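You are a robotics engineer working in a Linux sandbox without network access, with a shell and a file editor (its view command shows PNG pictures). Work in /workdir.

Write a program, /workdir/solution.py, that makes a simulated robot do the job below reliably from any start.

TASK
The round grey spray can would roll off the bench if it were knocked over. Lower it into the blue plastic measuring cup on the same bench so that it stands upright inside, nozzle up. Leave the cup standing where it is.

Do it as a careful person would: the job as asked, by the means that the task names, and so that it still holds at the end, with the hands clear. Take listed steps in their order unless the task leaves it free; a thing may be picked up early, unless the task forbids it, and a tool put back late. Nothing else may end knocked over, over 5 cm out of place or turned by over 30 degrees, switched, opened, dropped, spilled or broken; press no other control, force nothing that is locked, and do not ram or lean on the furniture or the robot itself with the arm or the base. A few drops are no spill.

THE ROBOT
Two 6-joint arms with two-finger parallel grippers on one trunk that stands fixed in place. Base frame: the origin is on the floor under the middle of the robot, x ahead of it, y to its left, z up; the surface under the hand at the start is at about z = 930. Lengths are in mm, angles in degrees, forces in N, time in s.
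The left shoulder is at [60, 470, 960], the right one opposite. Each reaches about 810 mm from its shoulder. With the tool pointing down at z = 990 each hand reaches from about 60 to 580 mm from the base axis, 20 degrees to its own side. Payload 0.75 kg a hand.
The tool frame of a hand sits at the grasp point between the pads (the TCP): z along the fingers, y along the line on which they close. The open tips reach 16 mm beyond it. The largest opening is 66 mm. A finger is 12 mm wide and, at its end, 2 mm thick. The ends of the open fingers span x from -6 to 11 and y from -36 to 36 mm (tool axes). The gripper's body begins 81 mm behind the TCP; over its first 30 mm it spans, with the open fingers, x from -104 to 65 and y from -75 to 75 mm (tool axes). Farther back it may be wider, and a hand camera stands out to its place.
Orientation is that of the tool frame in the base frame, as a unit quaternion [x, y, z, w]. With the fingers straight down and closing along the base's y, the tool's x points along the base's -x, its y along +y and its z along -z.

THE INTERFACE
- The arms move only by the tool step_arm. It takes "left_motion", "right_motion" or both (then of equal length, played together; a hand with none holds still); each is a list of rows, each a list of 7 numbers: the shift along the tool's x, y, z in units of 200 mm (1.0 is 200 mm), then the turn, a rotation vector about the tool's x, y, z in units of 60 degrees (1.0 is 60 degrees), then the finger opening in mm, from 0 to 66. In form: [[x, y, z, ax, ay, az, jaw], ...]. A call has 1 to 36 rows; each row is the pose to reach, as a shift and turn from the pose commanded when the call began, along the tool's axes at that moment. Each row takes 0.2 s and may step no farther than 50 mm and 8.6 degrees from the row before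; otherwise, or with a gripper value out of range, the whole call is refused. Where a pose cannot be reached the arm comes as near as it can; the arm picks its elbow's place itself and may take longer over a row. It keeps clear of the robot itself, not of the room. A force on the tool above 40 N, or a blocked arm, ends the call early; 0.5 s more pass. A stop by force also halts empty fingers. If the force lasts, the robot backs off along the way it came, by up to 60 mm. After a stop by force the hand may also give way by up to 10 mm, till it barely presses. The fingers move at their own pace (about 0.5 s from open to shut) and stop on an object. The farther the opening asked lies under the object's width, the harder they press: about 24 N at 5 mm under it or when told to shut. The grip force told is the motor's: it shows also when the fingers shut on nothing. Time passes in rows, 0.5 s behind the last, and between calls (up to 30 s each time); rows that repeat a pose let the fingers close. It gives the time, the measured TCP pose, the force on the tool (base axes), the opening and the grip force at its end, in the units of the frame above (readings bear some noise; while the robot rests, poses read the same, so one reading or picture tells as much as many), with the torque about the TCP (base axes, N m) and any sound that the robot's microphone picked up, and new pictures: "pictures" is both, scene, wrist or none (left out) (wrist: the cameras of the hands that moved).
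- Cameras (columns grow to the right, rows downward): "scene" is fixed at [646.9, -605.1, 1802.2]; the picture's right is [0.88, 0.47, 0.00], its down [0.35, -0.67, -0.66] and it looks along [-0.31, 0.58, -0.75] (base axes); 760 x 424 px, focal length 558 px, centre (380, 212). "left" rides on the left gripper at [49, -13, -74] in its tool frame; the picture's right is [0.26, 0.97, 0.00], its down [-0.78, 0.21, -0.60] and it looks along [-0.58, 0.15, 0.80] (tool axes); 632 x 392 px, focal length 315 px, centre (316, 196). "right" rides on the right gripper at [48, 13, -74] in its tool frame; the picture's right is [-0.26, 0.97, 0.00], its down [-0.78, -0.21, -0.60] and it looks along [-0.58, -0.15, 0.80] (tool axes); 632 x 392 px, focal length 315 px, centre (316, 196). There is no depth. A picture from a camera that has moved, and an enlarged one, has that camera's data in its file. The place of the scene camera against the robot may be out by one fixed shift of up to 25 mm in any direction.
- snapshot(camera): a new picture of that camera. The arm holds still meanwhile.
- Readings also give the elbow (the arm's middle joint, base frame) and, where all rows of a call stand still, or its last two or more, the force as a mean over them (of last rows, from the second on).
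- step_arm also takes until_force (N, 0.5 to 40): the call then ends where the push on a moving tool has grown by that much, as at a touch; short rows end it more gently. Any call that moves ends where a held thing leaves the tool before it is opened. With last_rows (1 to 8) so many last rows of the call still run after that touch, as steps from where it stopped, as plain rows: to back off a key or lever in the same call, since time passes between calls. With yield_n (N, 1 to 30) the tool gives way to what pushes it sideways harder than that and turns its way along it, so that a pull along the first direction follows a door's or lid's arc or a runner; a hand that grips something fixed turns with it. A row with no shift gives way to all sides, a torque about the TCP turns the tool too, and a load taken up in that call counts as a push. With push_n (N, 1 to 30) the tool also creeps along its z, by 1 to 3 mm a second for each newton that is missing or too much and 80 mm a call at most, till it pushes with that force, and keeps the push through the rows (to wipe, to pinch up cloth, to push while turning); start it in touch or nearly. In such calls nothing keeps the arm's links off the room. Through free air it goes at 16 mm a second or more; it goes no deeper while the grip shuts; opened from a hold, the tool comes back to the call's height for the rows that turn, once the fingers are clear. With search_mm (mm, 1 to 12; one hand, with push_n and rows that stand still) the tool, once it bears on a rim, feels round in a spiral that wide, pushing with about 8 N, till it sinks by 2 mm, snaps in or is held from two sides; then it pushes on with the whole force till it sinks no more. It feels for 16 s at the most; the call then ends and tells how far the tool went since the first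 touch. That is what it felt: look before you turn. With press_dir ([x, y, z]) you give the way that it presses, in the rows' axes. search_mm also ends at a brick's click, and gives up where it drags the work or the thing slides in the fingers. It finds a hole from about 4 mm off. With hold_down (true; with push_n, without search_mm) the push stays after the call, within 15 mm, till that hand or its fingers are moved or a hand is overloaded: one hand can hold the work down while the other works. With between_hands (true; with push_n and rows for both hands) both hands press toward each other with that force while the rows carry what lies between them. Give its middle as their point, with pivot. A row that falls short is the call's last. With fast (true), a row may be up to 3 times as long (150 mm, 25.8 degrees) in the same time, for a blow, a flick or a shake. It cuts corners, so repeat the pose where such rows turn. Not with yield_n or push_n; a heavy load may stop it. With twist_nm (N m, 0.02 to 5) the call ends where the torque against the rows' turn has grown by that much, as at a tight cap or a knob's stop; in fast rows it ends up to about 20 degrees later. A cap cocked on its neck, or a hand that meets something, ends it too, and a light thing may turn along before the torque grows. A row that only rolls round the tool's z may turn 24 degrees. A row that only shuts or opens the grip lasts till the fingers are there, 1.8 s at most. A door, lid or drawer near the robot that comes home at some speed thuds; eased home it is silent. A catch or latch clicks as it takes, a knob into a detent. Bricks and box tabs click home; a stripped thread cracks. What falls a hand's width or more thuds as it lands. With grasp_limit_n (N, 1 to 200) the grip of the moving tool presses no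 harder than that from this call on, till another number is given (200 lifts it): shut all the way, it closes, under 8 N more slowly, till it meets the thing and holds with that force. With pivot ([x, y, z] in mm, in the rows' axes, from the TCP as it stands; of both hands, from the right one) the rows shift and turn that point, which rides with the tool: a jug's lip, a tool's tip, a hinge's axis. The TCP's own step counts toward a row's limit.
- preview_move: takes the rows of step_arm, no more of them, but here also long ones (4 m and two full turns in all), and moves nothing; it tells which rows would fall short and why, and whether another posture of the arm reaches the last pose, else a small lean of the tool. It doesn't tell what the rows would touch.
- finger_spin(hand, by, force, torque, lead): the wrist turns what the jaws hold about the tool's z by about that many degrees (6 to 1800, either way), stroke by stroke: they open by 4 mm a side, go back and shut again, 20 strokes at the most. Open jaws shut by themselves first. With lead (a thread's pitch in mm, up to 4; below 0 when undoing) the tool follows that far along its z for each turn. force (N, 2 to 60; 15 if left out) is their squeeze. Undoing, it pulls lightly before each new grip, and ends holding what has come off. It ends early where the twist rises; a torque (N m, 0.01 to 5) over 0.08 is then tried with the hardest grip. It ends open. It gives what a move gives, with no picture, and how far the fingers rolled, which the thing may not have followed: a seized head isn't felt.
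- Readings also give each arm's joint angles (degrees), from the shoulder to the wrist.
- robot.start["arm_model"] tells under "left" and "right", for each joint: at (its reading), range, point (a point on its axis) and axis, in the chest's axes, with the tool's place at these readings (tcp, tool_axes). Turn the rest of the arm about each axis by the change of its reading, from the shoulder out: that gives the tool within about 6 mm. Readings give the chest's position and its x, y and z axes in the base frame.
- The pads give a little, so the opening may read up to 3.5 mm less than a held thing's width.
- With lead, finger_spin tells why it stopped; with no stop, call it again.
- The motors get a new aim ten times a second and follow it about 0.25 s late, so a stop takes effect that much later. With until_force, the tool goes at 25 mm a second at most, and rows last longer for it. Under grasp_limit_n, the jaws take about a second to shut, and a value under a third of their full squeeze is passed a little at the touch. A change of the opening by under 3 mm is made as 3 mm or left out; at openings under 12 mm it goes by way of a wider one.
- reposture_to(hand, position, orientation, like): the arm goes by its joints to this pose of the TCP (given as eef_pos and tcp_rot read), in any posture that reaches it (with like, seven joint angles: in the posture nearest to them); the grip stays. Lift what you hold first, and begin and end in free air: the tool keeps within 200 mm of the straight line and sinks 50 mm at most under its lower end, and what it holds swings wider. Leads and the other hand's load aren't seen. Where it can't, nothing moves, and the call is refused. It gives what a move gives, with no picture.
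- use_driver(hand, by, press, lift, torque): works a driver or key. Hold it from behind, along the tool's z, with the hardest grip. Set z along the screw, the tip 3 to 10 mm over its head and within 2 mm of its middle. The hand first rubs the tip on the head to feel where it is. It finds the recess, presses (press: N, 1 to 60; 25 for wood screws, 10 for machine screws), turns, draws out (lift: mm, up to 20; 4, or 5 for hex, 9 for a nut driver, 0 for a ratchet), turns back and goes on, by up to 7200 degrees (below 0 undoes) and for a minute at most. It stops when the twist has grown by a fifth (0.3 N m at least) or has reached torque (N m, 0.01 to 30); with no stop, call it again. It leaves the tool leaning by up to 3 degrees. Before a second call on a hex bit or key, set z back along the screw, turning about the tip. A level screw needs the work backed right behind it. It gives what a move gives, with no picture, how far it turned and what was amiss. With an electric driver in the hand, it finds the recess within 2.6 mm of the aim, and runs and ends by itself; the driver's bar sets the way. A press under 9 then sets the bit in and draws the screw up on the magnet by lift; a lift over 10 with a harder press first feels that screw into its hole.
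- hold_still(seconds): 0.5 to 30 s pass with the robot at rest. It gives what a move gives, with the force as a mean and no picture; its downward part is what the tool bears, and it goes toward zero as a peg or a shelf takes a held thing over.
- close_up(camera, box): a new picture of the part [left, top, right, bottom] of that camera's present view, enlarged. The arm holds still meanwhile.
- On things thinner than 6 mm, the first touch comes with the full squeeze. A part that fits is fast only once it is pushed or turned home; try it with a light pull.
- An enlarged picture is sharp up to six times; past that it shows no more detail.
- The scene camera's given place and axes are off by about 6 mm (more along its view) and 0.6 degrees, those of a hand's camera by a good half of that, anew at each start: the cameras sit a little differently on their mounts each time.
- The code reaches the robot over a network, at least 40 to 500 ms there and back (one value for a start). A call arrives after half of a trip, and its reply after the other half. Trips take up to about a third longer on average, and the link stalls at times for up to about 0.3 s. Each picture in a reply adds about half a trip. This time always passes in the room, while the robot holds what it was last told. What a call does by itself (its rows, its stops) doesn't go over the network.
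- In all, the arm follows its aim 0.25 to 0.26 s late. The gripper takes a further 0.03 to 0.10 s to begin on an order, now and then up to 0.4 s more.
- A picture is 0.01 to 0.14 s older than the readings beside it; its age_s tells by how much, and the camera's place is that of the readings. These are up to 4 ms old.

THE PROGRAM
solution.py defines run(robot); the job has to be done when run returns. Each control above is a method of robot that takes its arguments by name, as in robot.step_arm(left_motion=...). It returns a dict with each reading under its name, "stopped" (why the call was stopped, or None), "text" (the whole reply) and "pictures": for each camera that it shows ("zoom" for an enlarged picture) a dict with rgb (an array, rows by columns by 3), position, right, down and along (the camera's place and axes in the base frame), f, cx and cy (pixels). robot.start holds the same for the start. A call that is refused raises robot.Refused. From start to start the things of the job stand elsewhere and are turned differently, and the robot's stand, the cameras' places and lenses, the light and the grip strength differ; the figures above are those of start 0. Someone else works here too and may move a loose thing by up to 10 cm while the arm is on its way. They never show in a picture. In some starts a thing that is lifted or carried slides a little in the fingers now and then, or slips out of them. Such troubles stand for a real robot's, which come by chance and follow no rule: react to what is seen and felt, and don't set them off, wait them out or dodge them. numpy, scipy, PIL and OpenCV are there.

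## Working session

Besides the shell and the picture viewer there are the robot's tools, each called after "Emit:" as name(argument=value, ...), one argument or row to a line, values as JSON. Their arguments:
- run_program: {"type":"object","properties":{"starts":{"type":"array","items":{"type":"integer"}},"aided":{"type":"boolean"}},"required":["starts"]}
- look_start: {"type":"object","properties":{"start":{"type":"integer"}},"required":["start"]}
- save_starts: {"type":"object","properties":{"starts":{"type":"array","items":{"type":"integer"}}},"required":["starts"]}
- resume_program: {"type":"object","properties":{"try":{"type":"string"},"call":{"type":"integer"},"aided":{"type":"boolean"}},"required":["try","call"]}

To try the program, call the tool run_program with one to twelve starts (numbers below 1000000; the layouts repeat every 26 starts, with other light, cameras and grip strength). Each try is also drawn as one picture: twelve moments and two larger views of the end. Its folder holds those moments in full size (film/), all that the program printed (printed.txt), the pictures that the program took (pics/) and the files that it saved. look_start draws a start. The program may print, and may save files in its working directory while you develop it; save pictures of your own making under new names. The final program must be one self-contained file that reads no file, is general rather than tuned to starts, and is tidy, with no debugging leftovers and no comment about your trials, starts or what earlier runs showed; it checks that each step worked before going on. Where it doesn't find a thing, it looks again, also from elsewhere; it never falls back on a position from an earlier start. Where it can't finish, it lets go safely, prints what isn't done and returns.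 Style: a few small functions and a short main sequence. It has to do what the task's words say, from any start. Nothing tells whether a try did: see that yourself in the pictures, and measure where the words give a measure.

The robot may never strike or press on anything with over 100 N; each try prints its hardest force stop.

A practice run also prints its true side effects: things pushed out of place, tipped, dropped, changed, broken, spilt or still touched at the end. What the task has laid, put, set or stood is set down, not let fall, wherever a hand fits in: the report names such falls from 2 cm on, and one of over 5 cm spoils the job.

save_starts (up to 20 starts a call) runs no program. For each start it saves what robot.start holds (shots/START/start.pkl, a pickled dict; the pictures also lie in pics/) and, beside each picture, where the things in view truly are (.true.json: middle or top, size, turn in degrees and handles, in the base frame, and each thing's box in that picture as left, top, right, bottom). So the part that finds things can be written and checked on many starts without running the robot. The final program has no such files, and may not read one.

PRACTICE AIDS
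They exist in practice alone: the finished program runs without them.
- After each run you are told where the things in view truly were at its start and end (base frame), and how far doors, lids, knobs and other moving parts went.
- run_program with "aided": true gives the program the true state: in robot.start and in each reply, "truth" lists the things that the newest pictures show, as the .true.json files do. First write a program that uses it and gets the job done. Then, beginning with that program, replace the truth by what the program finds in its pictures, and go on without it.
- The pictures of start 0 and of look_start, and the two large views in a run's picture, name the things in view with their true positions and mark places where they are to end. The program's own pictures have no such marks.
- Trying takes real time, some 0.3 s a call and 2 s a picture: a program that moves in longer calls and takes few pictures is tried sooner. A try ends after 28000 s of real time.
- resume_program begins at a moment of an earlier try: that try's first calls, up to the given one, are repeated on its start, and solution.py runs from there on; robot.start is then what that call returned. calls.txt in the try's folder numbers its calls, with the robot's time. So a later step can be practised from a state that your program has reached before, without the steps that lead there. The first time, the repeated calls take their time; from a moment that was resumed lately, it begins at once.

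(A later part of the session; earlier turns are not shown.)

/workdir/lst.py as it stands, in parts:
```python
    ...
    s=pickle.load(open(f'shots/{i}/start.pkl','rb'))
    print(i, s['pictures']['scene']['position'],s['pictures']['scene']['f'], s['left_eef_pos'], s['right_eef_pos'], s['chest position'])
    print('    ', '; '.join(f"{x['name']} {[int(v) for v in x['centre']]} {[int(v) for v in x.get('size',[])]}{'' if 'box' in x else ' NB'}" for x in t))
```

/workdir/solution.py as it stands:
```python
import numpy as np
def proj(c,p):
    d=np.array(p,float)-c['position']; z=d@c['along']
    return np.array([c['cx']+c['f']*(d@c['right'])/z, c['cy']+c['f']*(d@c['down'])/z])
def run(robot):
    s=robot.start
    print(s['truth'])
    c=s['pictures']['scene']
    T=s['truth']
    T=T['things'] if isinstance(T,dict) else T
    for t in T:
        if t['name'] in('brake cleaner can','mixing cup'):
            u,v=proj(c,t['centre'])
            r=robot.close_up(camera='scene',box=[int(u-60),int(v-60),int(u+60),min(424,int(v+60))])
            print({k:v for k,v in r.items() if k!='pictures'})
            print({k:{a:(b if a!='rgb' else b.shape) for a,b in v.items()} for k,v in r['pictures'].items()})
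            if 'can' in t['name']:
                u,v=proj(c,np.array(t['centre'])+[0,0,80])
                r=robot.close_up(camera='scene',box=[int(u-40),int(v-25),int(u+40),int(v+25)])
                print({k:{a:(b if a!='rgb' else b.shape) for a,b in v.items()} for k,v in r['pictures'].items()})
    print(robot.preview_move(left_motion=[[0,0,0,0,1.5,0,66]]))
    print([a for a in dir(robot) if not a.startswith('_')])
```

Emit:
run_program(
  starts=[19],
  aided=true,
)

```text
start 19: the program ran to its end; ended at 1 s after 4 calls; force stops 0; side effects: none; picture: runs/003_start19/film.png
truly, at the start (base frame, mm): brake cleaner can middle [465.0, -27.0, 1027.0], turned -138.0 degrees; mixing cup middle [468.0, 91.0, 985.0], turned 98.0 degrees; spare hub bearing middle [550.0, -267.0, 980.0], slid to 0.0 (shut 0.0, open 16.0); wheel hub middle [550.0, -267.0, 956.0], turned -70.0 degrees
truly, at the end (base frame, mm): brake cleaner can middle [465.0, -27.0, 1027.0], turned -138.0 degrees; mixing cup middle [468.0, 91.0, 985.0], turned 98.0 degrees; spare hub bearing middle [550.0, -267.0, 980.0], slid to 0.0 (shut 0.0, open 16.0); wheel hub middle [550.0, -267.0, 956.0], turned -70.0 degrees
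truly, parts that move: spare hub bearing slides from 0 (shut) to 16 (open) mm: 0 at the start, 0 to 0 on the way, 0 at the end
ray([1099.5,   67.9, 1696.8]), 'right': array([-0.0709,  0.9975,  0.    ]), 'down': array([ 0.5844,  0.0415, -0.8104]), 'along': array([-0.8084, -0.0575, -0.5858]), 'f': 2058.0, 'cx': 493.1, 'cy': -166.1, 'age_s': 0.063, 'rgb': (424, 760, 3)}}
{'zoom': {'position': array([1099.5,   67.9, 1696.8]), 'right': array([-0.0709,  0.9975,  0.    ]), 'down': array([ 0.5844,  0.0415, -0.8104]), 'along': array([-0.8084, -0.0575, -0.5858]), 'f': 4939.3, 'cx': 668.3, 'cy': -373.1, 'age_s': 0.06, 'rgb': (424, 760, 3)}}
{'stopped': None, 'text': '3.53 times; it has an f, cx and cy of its own', '3.53 times; it has an f, cx and cy of its own': '', 'truth': [{'name': 'brake cleaner can', 'centre': [465.0, -27.0, 1027.0], 'size': [66.0, 66.0, 194.0], 'yaw': -138.0, 'tilt': 0, 'foot_top_z': [930.0, 1124.0]}, {'name': 'mixing cup', 'centre': [468.0, 91.0, 985.0], 'size': [96.0, 94.0, 110.0], 'yaw': 98.0, 'tilt': 0, 'foot_top_z': [930.0, 1040.0]}, {'name': 'spare hub bearing', 'centre': [550.0, -267.0, 980.0], 'moves': 'slides', 'axis': [0.0, 0.0, -1.0], 'now': 0.0, 'shut_open': [0.0, 16.0]}, {'name': 'wheel hub', 'centre': [550.0, -267.0, 956.0], 'size': [140.0, 140.0, 52.0], 'yaw': -70.0, 'tilt': 0, 'foot_top_z': [930.0, 982.0]}]}
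{'zoom': {'position': array([1099.5,   67.9, 1696.8]), 'right': array([-0.0709,  0.9975,  0.    ]), 'down': array([ 0.5844,  0.0415, -0.8104]), 'along': array([-0.8084, -0.0575, -0.5858]), 'f': 2058.0, 'cx': 231.6, 'cy': -250.9, 'age_s': 0.057, 'rgb': (424, 760, 3)}}
{'stopped': None, 'text': 'left hand would fall short: row 1 (row 1: joint 5 at its end (1 is at the shoulder); short by 1.0 mm and 70.0 degrees; no clear posture reaches the last pose from here)', 'left hand would fall short': 'row 1 (row 1: joint 5 at its end (1 is at the shoulder); short by 1.0 mm and 70.0 degrees; no clear posture reaches the last pose from here)', 'truth': [{'name': 'brake cleaner can', 'centre': [465.0, -27.0, 1027.0], 'size': [66.0, 66.0, 194.0], 'yaw': -138.0, 'tilt': 0, 'foot_top_z': [930.0, 1124.0]}, {'name': 'mixing cup', 'centre': [468.0, 91.0, 985.0], 'size': [96.0, 94.0, 110.0], 'yaw': 98.0, 'tilt': 0, 'foot_top_z': [930.0, 1040.0]}, {'name': 'spare hub bearing', 'centre': [550.0, -267.0, 980.0], 'moves': 'slides', 'axis': [0.0, 0.0, -1.0], 'now': 0.0, 'shut_open': [0.0, 16.0]}, {'name': 'wheel hub', 'centre': [550.0, -267.0, 956.0], 'size': [140.0, 140.0, 52.0], 'yaw': -70.0, 'tilt': 0, 'foot_top_z': [930.0, 982.0]}], 'pictures': {}}
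['Refused', 'start']
```

```bash
cd /workdir; ls -R runs/003_start19; cat runs/003_start19/calls.txt; cat > mont.py <<'E'
import sys
from PIL import Image, ImageDraw
out=sys.argv[1]; n=int(sys.argv[2]); sc=float(sys.argv[3]); fs=sys.argv[4:]
ims=[Image.open(f).convert('RGB') for f in fs]
w=int(max(i.width for i in ims)*sc); h=int(max(i.height for i in ims)*sc)
im=Image.new('RGB',(w*n,h*((len(ims)+n-1)//n)))
for j,(a,f) in enumerate(zip(ims,fs)):
    a=a.resize((int(a.width*sc),int(a.height*sc)),Image.LANCZOS)
    ImageDraw.Draw(a).text((3,3),f.replace('runs/','').replace('pics/',''),fill='yellow')
    im.paste(a,(w*(j%n),h*(j//n)))
im.save(out)
E
python mont.py pics/m.png 2 1 runs/003_start19/pics/*zoom.png
```

```text
runs/003_start19:
calls.txt
film
film.png
pics
printed.txt
solution.py

runs/003_start19/film:
00_0s.png
01_0s.png
02_0s.png
03_0s.png
04_0s.png
05_0s.png
06_1s.png
07_1s.png
08_1s.png
09_1s.png
10_1s.png
11_1s.png

runs/003_start19/pics:
000_left.json
000_left.png
000_right.json
000_right.png
000_scene.json
000_scene.png
001_zoom.json
001_zoom.png
002_zoom.json
002_zoom.png
003_zoom.json
003_zoom.png
1 0.1 s close_up
2 0.2 s close_up
3 0.3 s close_up
4 0.5 s preview_move
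```

View /workdir/pics/m.png

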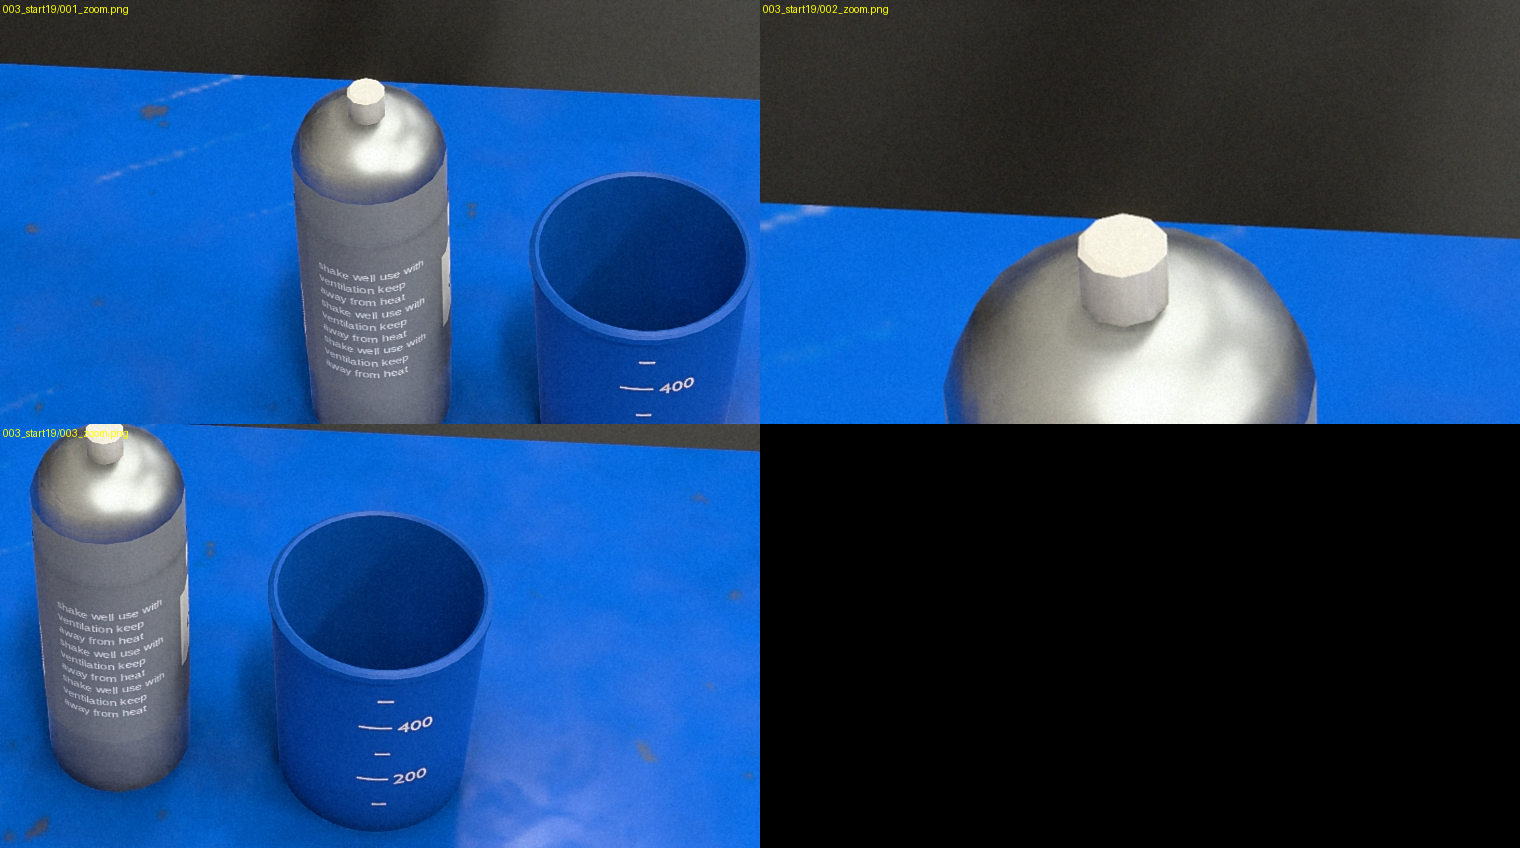

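```bash
cd /workdir; cat > kin.py <<'E'
import numpy as np
from scipy.spatial.transform import Rotation as Rot
UP=np.array([0,0,1.])
def unit(v): 
    v=np.asarray(v,float); return v/np.linalg.norm(v)
def side_rot(yaw,pitch,flip=True):
    y,p=np.radians([yaw,pitch])
    z=np.array([np.cos(y)*np.cos(p),np.sin(y)*np.cos(p),-np.sin(p)])
    x=unit(UP-z*z[2])*(1 if flip else -1)
    return np.c_[x,np.cross(z,x),z]
class Arm:
    def __init__(s,robot,hand):
        s.robot=robot; s.hand=hand; s.last=robot.start
        m=robot.start['arm_model'][hand]
        s.m={k:np.array(v,float) for k,v in m.items()}
        s.chest=np.array(robot.start['chest position'])
        s.shoulder=s.m['point'][1]+s.chest
        s.jaw=66
    def fk(s,q):
        m=s.m; p=m['tcp'].copy(); R=m['tool_axes'].T.copy()
        for i in (6,5,4,3,1,0):
            T=Rot.from_rotvec(unit(m['axis'][i])*np.radians(q[i]-m['at'][i])).as_matrix()
            p=m['point'][i]+T@(p-m['point'][i]); R=T@R
        return p+s.chest,R
    def ik(s,p,R,q0):
        from scipy.optimize import least_squares
        def f(q):
            a,B=s.fk(q)
            return np.r_[a-p,200*Rot.from_matrix(B@R.T).as_rotvec(),q[2]]
        r=least_squares(f,q0); return r.x,np.linalg.norm(r.fun)
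    @property
    def p(s): return np.array(s.last[s.hand+'_eef_pos'])
    @property
    def R(s): return Rot.from_quat(s.last[s.hand+'_tcp_rot']).as_matrix()
    def show(s,tag=''):
        r=s.last;h=s.hand; R=s.R
        can=[t for t in r.get('truth',[]) if 'can' in t['name'] or 'cup' in t['name']]
        print(tag,'t',r.get('clock'),'p',r[h+'_eef_pos'],'ypr',np.round(np.degrees([np.arctan2(R[1,2],R[0,2]),-np.arcsin(R[2,2]),np.arcsin(R[2,1])]),1),'F',r[h+'_wrist_force'],'w',r[h+'_gripper_width'],r[h+'_gripper_force'],'q',r[h+'_joint angles'],r['stopped'],[(t['centre'],t['tilt']) for t in can])
    def repost(s,p,R,like=None):
        kw={} if like is None else {'like':[float(v) for v in like]}
        s.last=s.robot.reposture_to(hand=s.hand,position=list(map(float,p)),orientation=Rot.from_matrix(R).as_quat().tolist(),**kw)
        s.cp,s.cR=np.array(p,float),R
    def cmd(s,p,R=None,step=20,hold=0,**kw):
        R=s.cR if R is None else R
        d=s.cR.T@(p-s.cp); w=np.degrees(Rot.from_matrix(s.cR.T@R).as_rotvec())
        n=int(max(1,np.ceil(np.linalg.norm(d)/step),np.ceil(np.linalg.norm(w)/6)))
        rows=[[*(d*min(1,k/n)/200),*(w*min(1,k/n)/60),s.jaw] for k in range(1,n+1+hold)]
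        s.last=s.robot.step_arm(**{s.hand+'_motion':np.array(rows).tolist()},**kw)
        s.cp,s.cR=np.array(p,float),R
def truth(r,n): return np.array([t for t in r['truth'] if n in t['name']][0]['centre'])
E
cat > exp.py <<'E'
def run(robot):
    can=truth(robot.start,' can'); cup=truth(robot.start,'cup')
    a=Arm(robot,'right')
    az=np.degrees(np.arctan2(*(can-a.shoulder)[1::-1]))
    R=side_rot(az-18,25)
    g=np.r_[can[:2],930+132]
    h=unit(np.r_[R[:2,2],0])
    p=g-90*h+[0,0,100]
    for q0 in ([az,0,0,90,60,40,120],[az,0,0,90,-60,40,-120]):
        q,e=a.ik(p,R,q0); print(np.round(q),e)
    q=(q+180)%360-180
    a.repost(p,R); a.show('rep'); print(p,a.last['text'])
    a.cmd(p,pictures='both'); a.show()
    a.cmd(g-90*h,pictures='both'); print(a.cp);a.show()
    a.cmd(g-55*h,pictures='both'); print(a.cp);a.show()
    y=R[:,1]
    for k in [1,2,3,4,6,8,10,8,6,4,2,0,-2,-4,-6,-8,0]:
        a.cmd(g-55*h+k*y); print(k,np.round(R.T@(a.p-(g-55*h)),1),a.last['right_wrist_force'])
    a.cmd(a.cp,pictures='both'); a.show()
E
cat kin.py exp.py > solution.py
```

```text
(no output)
```

Emit:
run_program(
  starts=[19],
  aided=true,
)

```text
start 19: the program ran to its end; ended at 21 s after 22 calls; force stops 0; side effects: none; picture: runs/004_start19/film.png
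truly, at the start (base frame, mm): brake cleaner can middle [465.0, -27.0, 1027.0], turned -138.0 degrees; mixing cup middle [468.0, 91.0, 985.0], turned 98.0 degrees; spare hub bearing middle [550.0, -267.0, 980.0], slid to 0.0 (shut 0.0, open 16.0); wheel hub middle [550.0, -267.0, 956.0], turned -70.0 degrees
truly, at the end (base frame, mm): brake cleaner can middle [465.0, -27.0, 1027.0], turned -138.0 degrees; mixing cup middle [468.0, 91.0, 985.0], turned 98.0 degrees; spare hub bearing middle [550.0, -267.0, 980.0], slid to 0.0 (shut 0.0, open 16.0); wheel hub middle [550.0, -267.0, 956.0], turned -70.0 degrees
truly, parts that move: spare hub bearing slides from 0 (shut) to 16 (open) mm: 0 at the start, 0 to 0 on the way, 0 at the end
.   -1.   -0.   94.  -51.   38. -121.] 1.0257668420212268e-09
rep t 2.5 p [387.9, -72.9, 1159.2] ypr [29.  25.5 -0.5] F [0.2, 0.2, 5.9] w 65.9 0.1 q [61.2, -1.1, 0.0, 94.2, -51.0, 38.2, -120.2] None [([465.0, -27.0, 1027.0], 0), ([468.0, 91.0, 985.0], 0)]
[ 386.71892199  -71.40802659 1162.        ] clock: 2.5
left_eef_pos: [300.4, 469.5, 1157.0]
left_tcp_rot: [0.0, 1.0, 0.001, -0.004]
left_wrist_force: [0.3, 0.8, -2.5]
left_torque: [-0.03, -0.25, -0.02]
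left_gripper_width: 65.9
left_gripper_force: 0.0
left_joint angles: [0.2, -19.2, 0.0, 91.0, -0.1, 108.8, 0.1]
left_elbow: [17.0, 470.0, 1263.0]
right_eef_pos: [387.9, -72.9, 1159.2]
right_tcp_rot: [0.82, 0.208, 0.516, -0.136]
right_wrist_force: [0.2, 0.2, 5.9]
right_torque: [-0.09, 0.21, -0.27]
right_gripper_width: 65.9
right_gripper_force: 0.1
right_joint angles: [61.2, -1.1, 0.0, 94.2, -51.0, 38.2, -120.2]
right_elbow: [85.9, -422.9, 1261.0]
chest position: [0.0, 0.0, 960.1]
chest axes: [[1.0, 0.0, 0.0], [0.0, 1.0, 0.0], [0.0, 0.0, 1.0]]
 t 3.3 p [387.3, -72.3, 1158.2] ypr [29.1 25.6  0. ] F [-1.1, -1.8, 3.1] w 65.9 0.0 q [61.3, -1.0, 0.0, 94.2, -51.1, 38.2, -120.7] None [([465.0, -27.0, 1027.0], 0), ([468.0, 91.0, 985.0], 0)]
[ 386.71892199  -71.40802659 1062.        ]
 t 5.0 p [387.5, -70.5, 1060.7] ypr [29.3 25.5 -0.2] F [-0.5, 0.7, 4.5] w 65.9 0.0 q [61.4, 3.1, 0.0, 108.4, -76.0, 29.7, -90.8] None [([465.0, -27.0, 1027.0], 0), ([468.0, 91.0, 985.0], 0)]
[ 417.16156344  -54.13823847 1062.        ]
 t 6.1 p [415.3, -56.2, 1053.9] ypr [29.3 26.   0.4] F [-8.0, -10.6, -1.8] w 65.9 0.1 q [58.7, 8.2, 0.0, 102.7, -73.6, 27.5, -95.0] None [([465.0, -27.0, 1027.0], 0), ([468.0, 91.0, 985.0], 0)]
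1 [-7.1  1.3  2.1] [-4.4, -2.9, 0.9]
2 [-6.9  2.5  2.7] [-0.9, -0.1, 2.1]
3 [-6.7  3.   2.9] [0.0, 3.3, 3.5]
4 [-6.5  3.   3.2] [0.5, 2.1, 2.8]
6 [-7.   4.5  3.8] [1.5, 5.5, 3.7]
8 [-8.6  6.6  4.6] [2.1, 5.8, 2.8]
10 [-9.1  7.2  4.9] [2.1, 7.9, 1.8]
8 [-9.6  7.8  5.2] [-0.7, -1.4, -0.4]
6 [-9.9  6.3  5. ] [-2.2, -6.7, -1.5]
4 [-10.1   5.    4. ] [-1.6, -6.8, -1.4]
2 [-9.8  3.4  3.3] [-5.5, -11.1, -2.3]
0 [-8.3  1.4  2.3] [-5.0, -9.9, -1.4]
-2 [-7.4 -0.6  1.9] [-6.5, -12.2, -1.6]
-4 [-7.5 -3.   2. ] [-6.1, -12.5, -2.2]
-6 [-7.6 -4.2  1.7] [-5.8, -12.1, -2.0]
-8 [-7.  -5.9  1.4] [-5.5, -11.8, -1.3]
0 [-7.1 -2.2  3.3] [2.0, 5.9, 3.4]
 t 20.4 p [417.0, -52.7, 1054.1] ypr [29.2 26.   0.3] F [1.2, 7.1, 4.3] w 65.9 0.0 q [58.7, 8.8, 0.0, 101.8, -73.4, 27.5, -95.1] None [([465.0, -27.0, 1027.0], 0), ([468.0, 91.0, 985.0], 0)]
```

```bash
cd /workdir; ls runs/004_start19/pics; python mont.py pics/m.png 2 1 runs/004_start19/pics/00[123]*.png
```

```text
000_left.json
000_left.png
000_right.json
000_right.png
000_scene.json
000_scene.png
002_right.json
002_right.png
002_scene.json
002_scene.png
003_right.json
003_right.png
003_scene.json
003_scene.png
004_right.json
004_right.png
004_scene.json
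004_scene.png
024_right.json
024_right.png
024_scene.json
024_scene.png
```

View /workdir/pics/m.png

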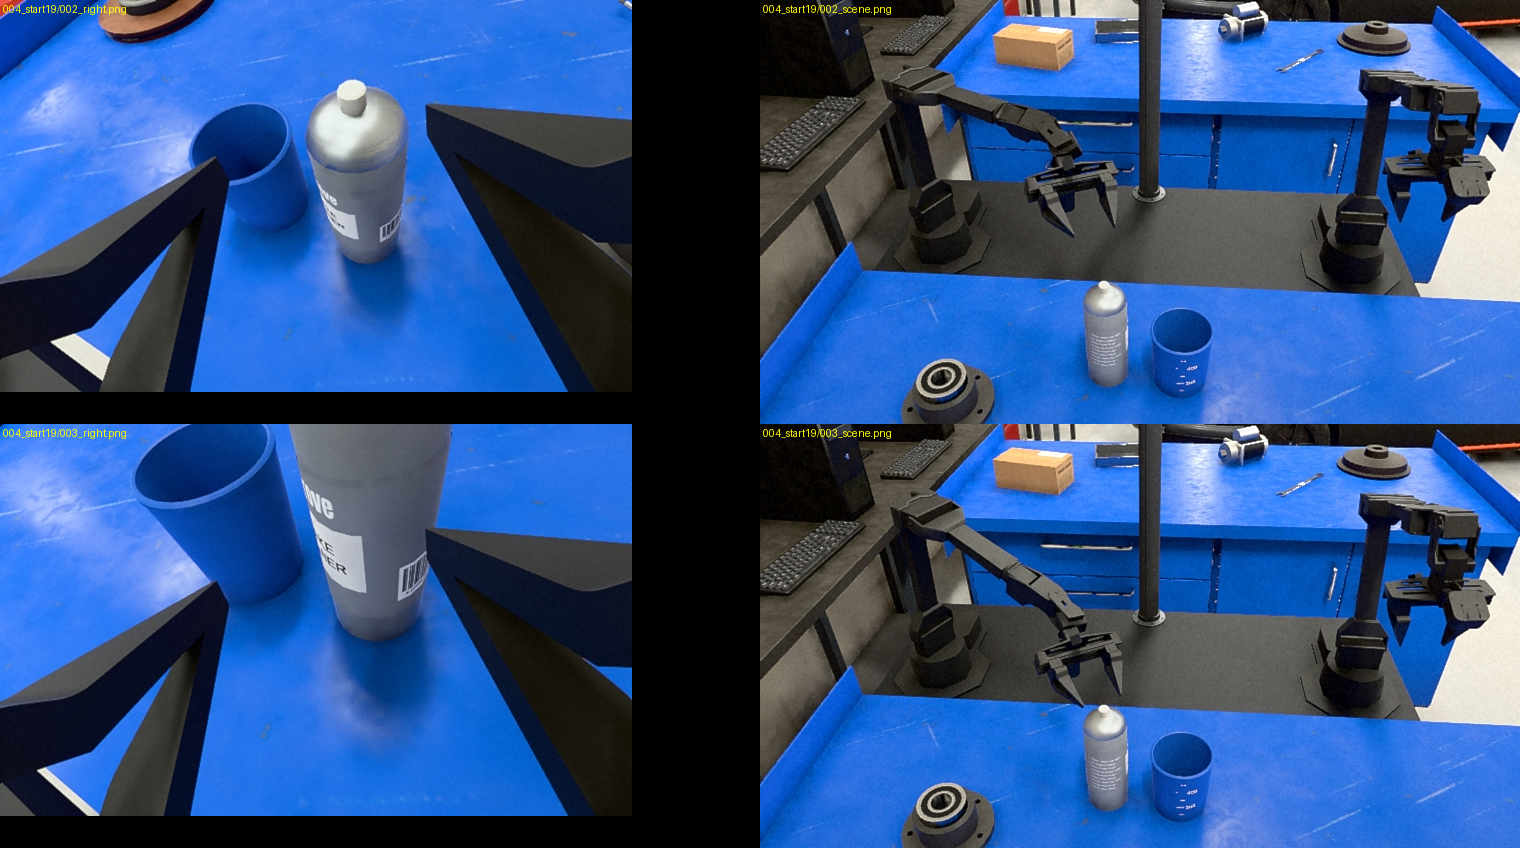

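```bash
cd /workdir; cat > vis.py <<'E'
import cv2
import numpy as np
from scipy.ndimage import map_coordinates, gaussian_filter1d
from scipy.spatial.transform import Rotation as Rot
UP=np.array([0,0,1.])
G=dict(CAN_R=33.,CAN_BODY=160.,DOME=23.,NOZ=8.,CAN_H=194.,CUP_H=110.,CUP_R=47.,CUP_IN=44.,CUP_FOOT=45.)
def unit(v):
    v=np.asarray(v,float); return v/np.maximum(np.linalg.norm(v,axis=-1,keepdims=True),1e-9)
def cam_axes(c): return np.array([c['right'],c['down'],c['along']])
def project(c,P):
    d=(P-c['position'])@cam_axes(c).T
    z=np.maximum(d[...,2:],1e-3)
    return c['f']*d[...,:2]/z+[c['cx'],c['cy']], z[...,0]
def flank(D,Z,r,z,slope):
    """silhouette points, local frame x towards the eye"""
    r,z,slope=np.broadcast_arrays(r,z,slope)
    r,z,slope,s=np.r_[r,r],np.r_[z,z],np.r_[slope,slope],np.repeat([1,-1],len(r))
    c=(r-slope*(Z-z))/D
    ok=abs(c)<1; c=np.clip(c,-1,1); sn=s*np.sqrt(1-c*c)
    return np.stack([r*c,r*sn,z+0*c],-1),unit(np.stack([c,sn,slope+0*c],-1)),ok
def ring(D,Z,r,z,n,near=False,slope=0):
    a=np.linspace(0,2*np.pi,n,endpoint=False)+0*D
    c,s=np.cos(a),np.sin(a)
    return np.stack([r*c,r*s,z+0*c],-1),unit(np.stack([c*(Z-z),s*(Z-z),r-D*c],-1)),((D*c-r+slope*(Z-z)>0)|(not near))&(Z>z)
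def dome(D,Z,r,z,h,n):
    e=np.stack([D/r,0*D,(Z-z)/h],-1); L=np.maximum(np.linalg.norm(e,axis=-1,keepdims=True),1.001); e=unit(e)
    a=np.linspace(0,2*np.pi,n,endpoint=False)[:,None]
    y=np.array([0,1.,0])
    u=e/L+np.sqrt(1-L**-2)*(np.cos(a)*y+np.sin(a)*np.cross(e,y))
    return u*[r,r,h]+[0,0,z],unit(u/[r,r,h]),(u[...,2]>0)&(abs(u[...,1])*r>G['NOZ']+2)
def can_parts(D,Z):
    return [flank(D,Z,G['CAN_R'],np.linspace(4,G['CAN_BODY']-3,22),0),ring(D,Z,G['CAN_R'],0,36,True),dome(D,Z,G['CAN_R'],G['CAN_BODY'],G['DOME'],32),ring(D,Z,G['NOZ'],G['CAN_H'],8)]
def cup_parts(D,Z):
    t=np.linspace(.05,.92,12); sl=(G['CUP_FOOT']-G['CUP_R'])/G['CUP_H']
    return [ring(D,Z,G['CUP_IN'],G['CUP_H'],48),flank(D,Z,G['CUP_FOOT']+t*(G['CUP_R']-G['CUP_FOOT']),t*G['CUP_H'],sl),ring(D,Z,G['CUP_FOOT'],0,32,True,sl)]
def outline(parts,c,foot,axis):
    foot=np.asarray(foot,float)[...,None,:]
    eye=c['position']-foot; Z=eye@axis; x=eye-Z[...,None]*axis; D=np.linalg.norm(x,axis=-1)+1e-6; x=unit(x); y=np.cross(axis,x)
    P,N,ok=zip(*parts(D,Z))
    part=np.concatenate([np.full(o.shape[-1],i) for i,o in enumerate(ok)])
    P,N=[v[...,:1]*x+v[...,1:2]*y+v[...,2:]*axis for v in (np.concatenate(P,-2),np.concatenate(N,-2))]
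    return P+foot,N,np.concatenate(ok,-1),part
def sample(img,uv):
    uv=uv.astype(np.float32)
    return cv2.remap(img,uv[...,0],uv[...,1],cv2.INTER_LINEAR,borderMode=cv2.BORDER_REPLICATE)
def edges(parts,c,img,foot,axis,reach,free):
    P,N,ok,part=outline(parts,c,foot,axis)
    uv,z=project(c,P); n=(N@cam_axes(c).T)[:,:2]; gain=c['f']/z/np.linalg.norm(n,axis=1); n=unit(n)
    H,W=img.shape[:2]
    ok&=(uv[:,0]>3)&(uv[:,0]<W-4)&(uv[:,1]>3)&(uv[:,1]<H-4)
    if free is not None: ok&=sample(free,uv[None])[0]>.99
    s=np.arange(-reach-1,reach+1.01,.5); t=n[:,::-1]*[1,-1]
    prof=sum(sample(img,uv[:,None]-.5+k*t[:,None]+s[:,None]*n[:,None]) for k in(-2,-1,0,1,2))/5
    g=gaussian_filter1d(prof,1.5,axis=1,order=1)*2
    m=np.linalg.norm(g,axis=2)
    if parts is cup_parts: m[part==0]*=g.sum(2)[part==0]>0
    pk=(m>=np.roll(m,1,1))&(m>=np.roll(m,-1,1)); pk[:,[0,-1]]=False
    sc=pk*m/(m+8)*np.exp(-.5*(s/reach)**2)
    k=np.clip(sc.argmax(1),1,len(s)-2); i=np.arange(len(k))
    a,b,d=m[i,k-1],m[i,k],m[i,k+1]
    off=s[k]+.5*np.clip(.5*(a-d)/(a-2*b+d-1e-9),-1,1)
    w=ok*(sc.max(1)>0)*b*b/(b*b+9)
    return P,N,gain,off,w,ok,uv,n,part
def fit(parts,c,foot,axis=UP,sig=(30,30,30),sigt=.1,reaches=(20,14,10,7,5,3,3,2,2),free=None):
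    img=c['rgb'].astype(np.float32); f0=np.array(foot,float); a0=axis; foot=f0.copy()
    pw=1/np.r_[sig,sigt,sigt,sigt]
    for reach in reaches:
        P,N,gain,off,w,ok,uv,n,part=edges(parts,c,img,foot,axis,reach,free)
        J=gain[:,None]*np.c_[N,N*((P-foot)@axis)[:,None]-(P-foot)*(N@axis)[:,None]]
        d=np.zeros(6)
        for k in (1,.5,.3,.25):
            ww=w/(1+((off-J@d)/(k*reach))**2)**2
            d=np.linalg.solve(J.T@(J*ww[:,None])+np.diag(pw**2),J.T@(ww*off)+pw**2*np.r_[f0-foot,a0-axis])
        foot=foot+d[:3]; axis=unit(axis+d[3:])
    res=off-J@d
    return foot,axis,float((w*(abs(res)<1)).sum()/max(1,ok.sum())),int(ok.sum())
def draw(c,items,sc=2):
    im=cv2.resize(np.ascontiguousarray(c['rgb']),None,fx=sc,fy=sc,interpolation=cv2.INTER_CUBIC)
    for parts,foot,axis in items:
        P,N,ok,_=outline(parts,c,foot,axis); uv,_=project(c,P)
        for p in uv[ok]:
            if abs(p).max()<5000: cv2.circle(im,tuple(int(round(v*sc-.5)) for v in p),1,(255,255,0) if parts is cup_parts else (255,0,0),-1)
    return im
E
cat > util.py <<'E'
import json,numpy as np
from PIL import Image
def load(p):
    p=p.replace('.png','')
    c={k:(np.array(v) if isinstance(v,list) else v) for k,v in json.load(open(p+'.json')).items()}
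    c['rgb']=np.array(Image.open(p+'.png').convert('RGB')); return c
def sheet(ims,n,out):
    h=max(i.shape[0] for i in ims); w=max(i.shape[1] for i in ims)
    S=np.zeros((h*((len(ims)+n-1)//n),w*n,3),np.uint8)
    for j,i in enumerate(ims): S[h*(j//n):h*(j//n)+i.shape[0],w*(j%n):w*(j%n)+i.shape[1]]=i
    Image.fromarray(S).save(out)
E
cat > t1.py <<'E'
from vis import *; from util import *
np.set_printoptions(precision=3,suppress=True,linewidth=200)
ims=[]
for p in ['runs/003_start19/pics/003_zoom','runs/004_start19/pics/002_right','runs/004_start19/pics/003_right','runs/004_start19/pics/004_right']:
    c=load(p); it=[]
    for parts,f in((can_parts,[465,-27,930]),(cup_parts,[468,91,930])):
        r=fit(parts,c,f,reaches=(30,30,20,20,14,10,7,5,3,3,2,2)); print(p,r); it.append((parts,*r[:2]))
        P,N,gain,off,w,ok,uv,n,part=edges(parts,c,c['rgb'].astype(np.float32),r[0],r[1],4,None)
        print([round(float(np.median((off/gain)[ok&(part==k)])),2) for k in range(part.max()+1) if (ok&(part==k)).any()])
    im=draw(c,it,2); ims.append(im[:780,:1000] if 'zoom' in p else im[:600,150:1150])
sheet(ims,2,'pics/m.png')
E
python t1.py
```

```text
runs/003_start19/pics/003_zoom (array([477.386, -28.547, 920.026]), array([ 0.013, -0.   ,  1.   ]), 0.8520639153975474, 79)
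[0.09, -0.06, -0.55, -0.25]
runs/003_start19/pics/003_zoom (array([476.253,  88.204, 917.157]), array([0.022, 0.007, 1.   ]), 0.6436045854941181, 87)
[0.18, -0.37, -0.04]
runs/004_start19/pics/002_right (array([463.099, -34.833, 916.844]), array([-0.009, -0.086,  0.996]), 0.5259392060429217, 83)
[0.16, -0.24, -1.08, 1.13]
runs/004_start19/pics/002_right (array([458.263,  77.606, 915.818]), array([ 0.092, -0.044,  0.995]), 0.7391844805549173, 85)
[0.04, -0.31, -0.16]
runs/004_start19/pics/003_right (array([499.86 , -29.592, 866.862]), array([0.09 , 0.111, 0.99 ]), 0.2582022349039714, 63)
[0.13, 0.56, 0.09]
runs/004_start19/pics/003_right (array([470.95 ,  28.74 , 956.442]), array([-0.139,  0.304,  0.943]), 0.31681183637198757, 59)
[-0.07, 0.36, 0.04]
runs/004_start19/pics/004_right (array([496.998, -53.307, 918.407]), array([-0.203,  0.213,  0.956]), 0.35583752491435067, 61)
[-0.02, 0.0, 0.08]
runs/004_start19/pics/004_right (array([471.6  ,  63.958, 935.672]), array([ 0.044, -0.118,  0.992]), 0.49716878618512833, 70)
[-0.0, -0.2, 0.42]
```

View /workdir/pics/m.png

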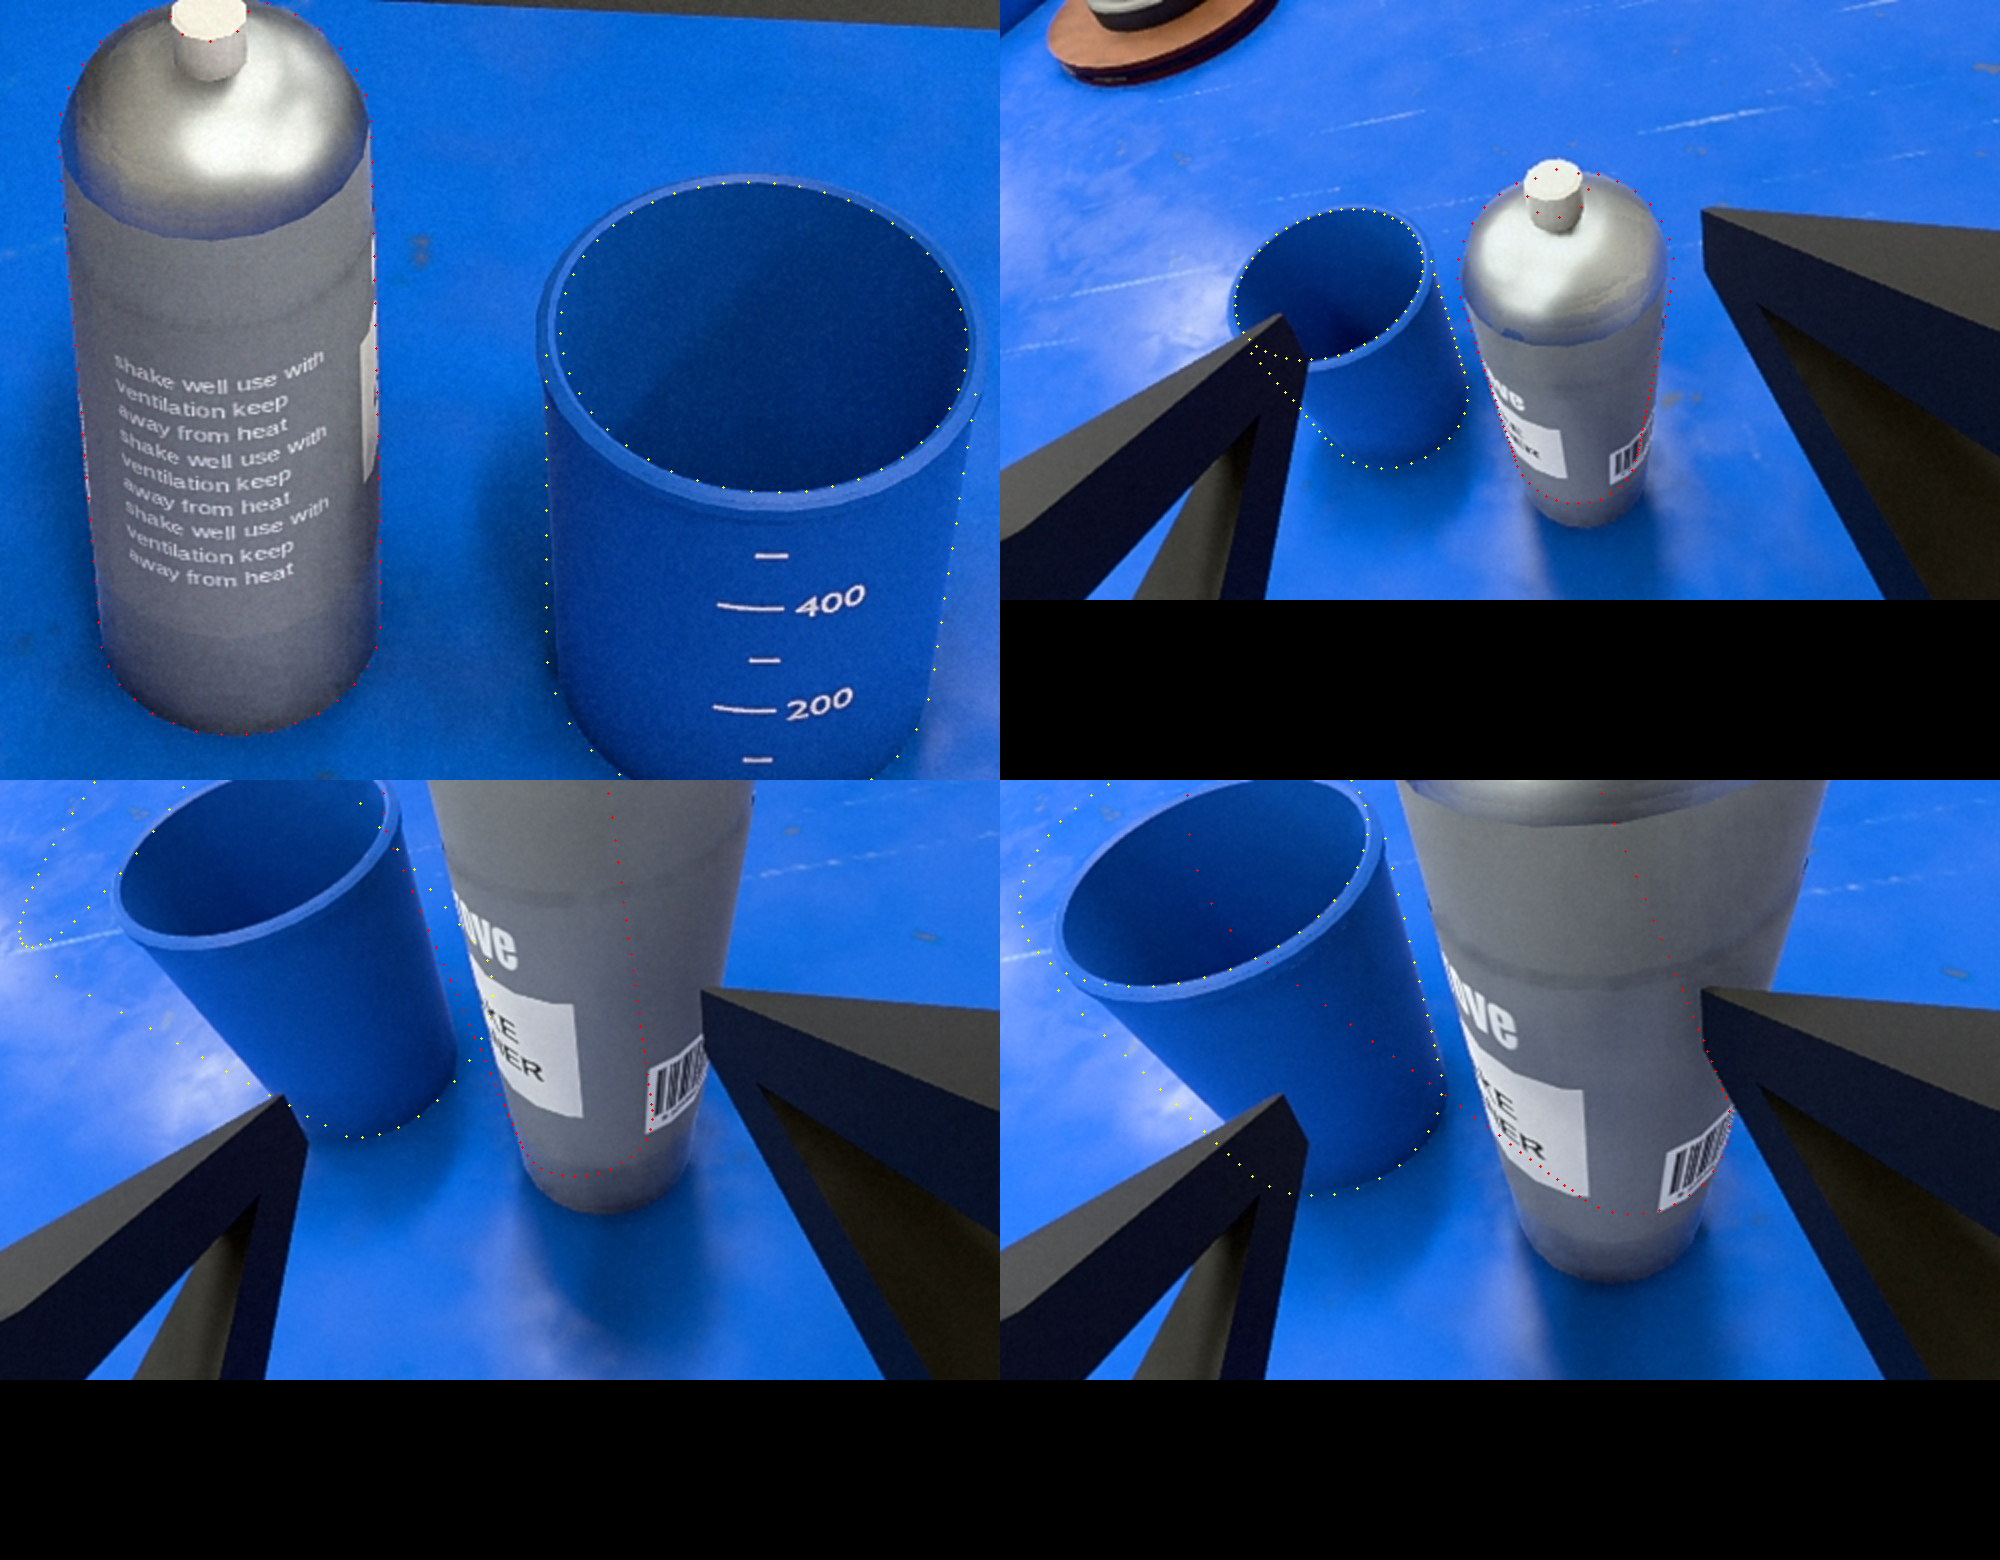

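```bash
cd /workdir; cat > exp.py <<'E'
def proj(c,p):
    d=np.array(p,float)-c['position']; z=d@c['along']
    return np.array([c['cx']+c['f']*(d@c['right'])/z, c['cy']+c['f']*(d@c['down'])/z])
def run(robot):
    import pickle
    can=truth(robot.start,' can'); cup=truth(robot.start,'cup')
    c=robot.start['pictures']['scene']; log=[robot.start]
    for o in (can,cup):
        u,v=proj(c,o); v=min(v,424-65)
        log.append(robot.close_up(camera='scene',box=[int(u-65),int(v-65),int(u+65),int(v+65)]))
    arms=[Arm(robot,h) for h in('left','right')]
    a=min(arms,key=lambda a:max(np.linalg.norm((can-a.shoulder)[:2])-40,np.linalg.norm((cup-a.shoulder)[:2])))
    az=np.degrees(np.arctan2(*(can-a.shoulder)[1::-1]))
    R=side_rot(az+(18 if a.hand=='left' else -18),22)
    g=np.r_[can[:2],930+132]
    h=unit(np.r_[R[:2,2],0])
    p=g-110*h+[0,0,110]
    a.repost(p,R)
    for a.jaw in (0,30,66):
        a.cmd(p,hold=3,pictures='wrist'); a.show(); log.append(a.last)
    for d,z in((80,40),(60,0)):
        a.cmd(g-d*h+z*UP,hold=1,pictures='wrist'); a.show(); log.append(a.last)
    pickle.dump((a.hand,log),open('log.pkl','wb'))
E
cat kin.py exp.py > solution.py
```

```text
(no output)
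```

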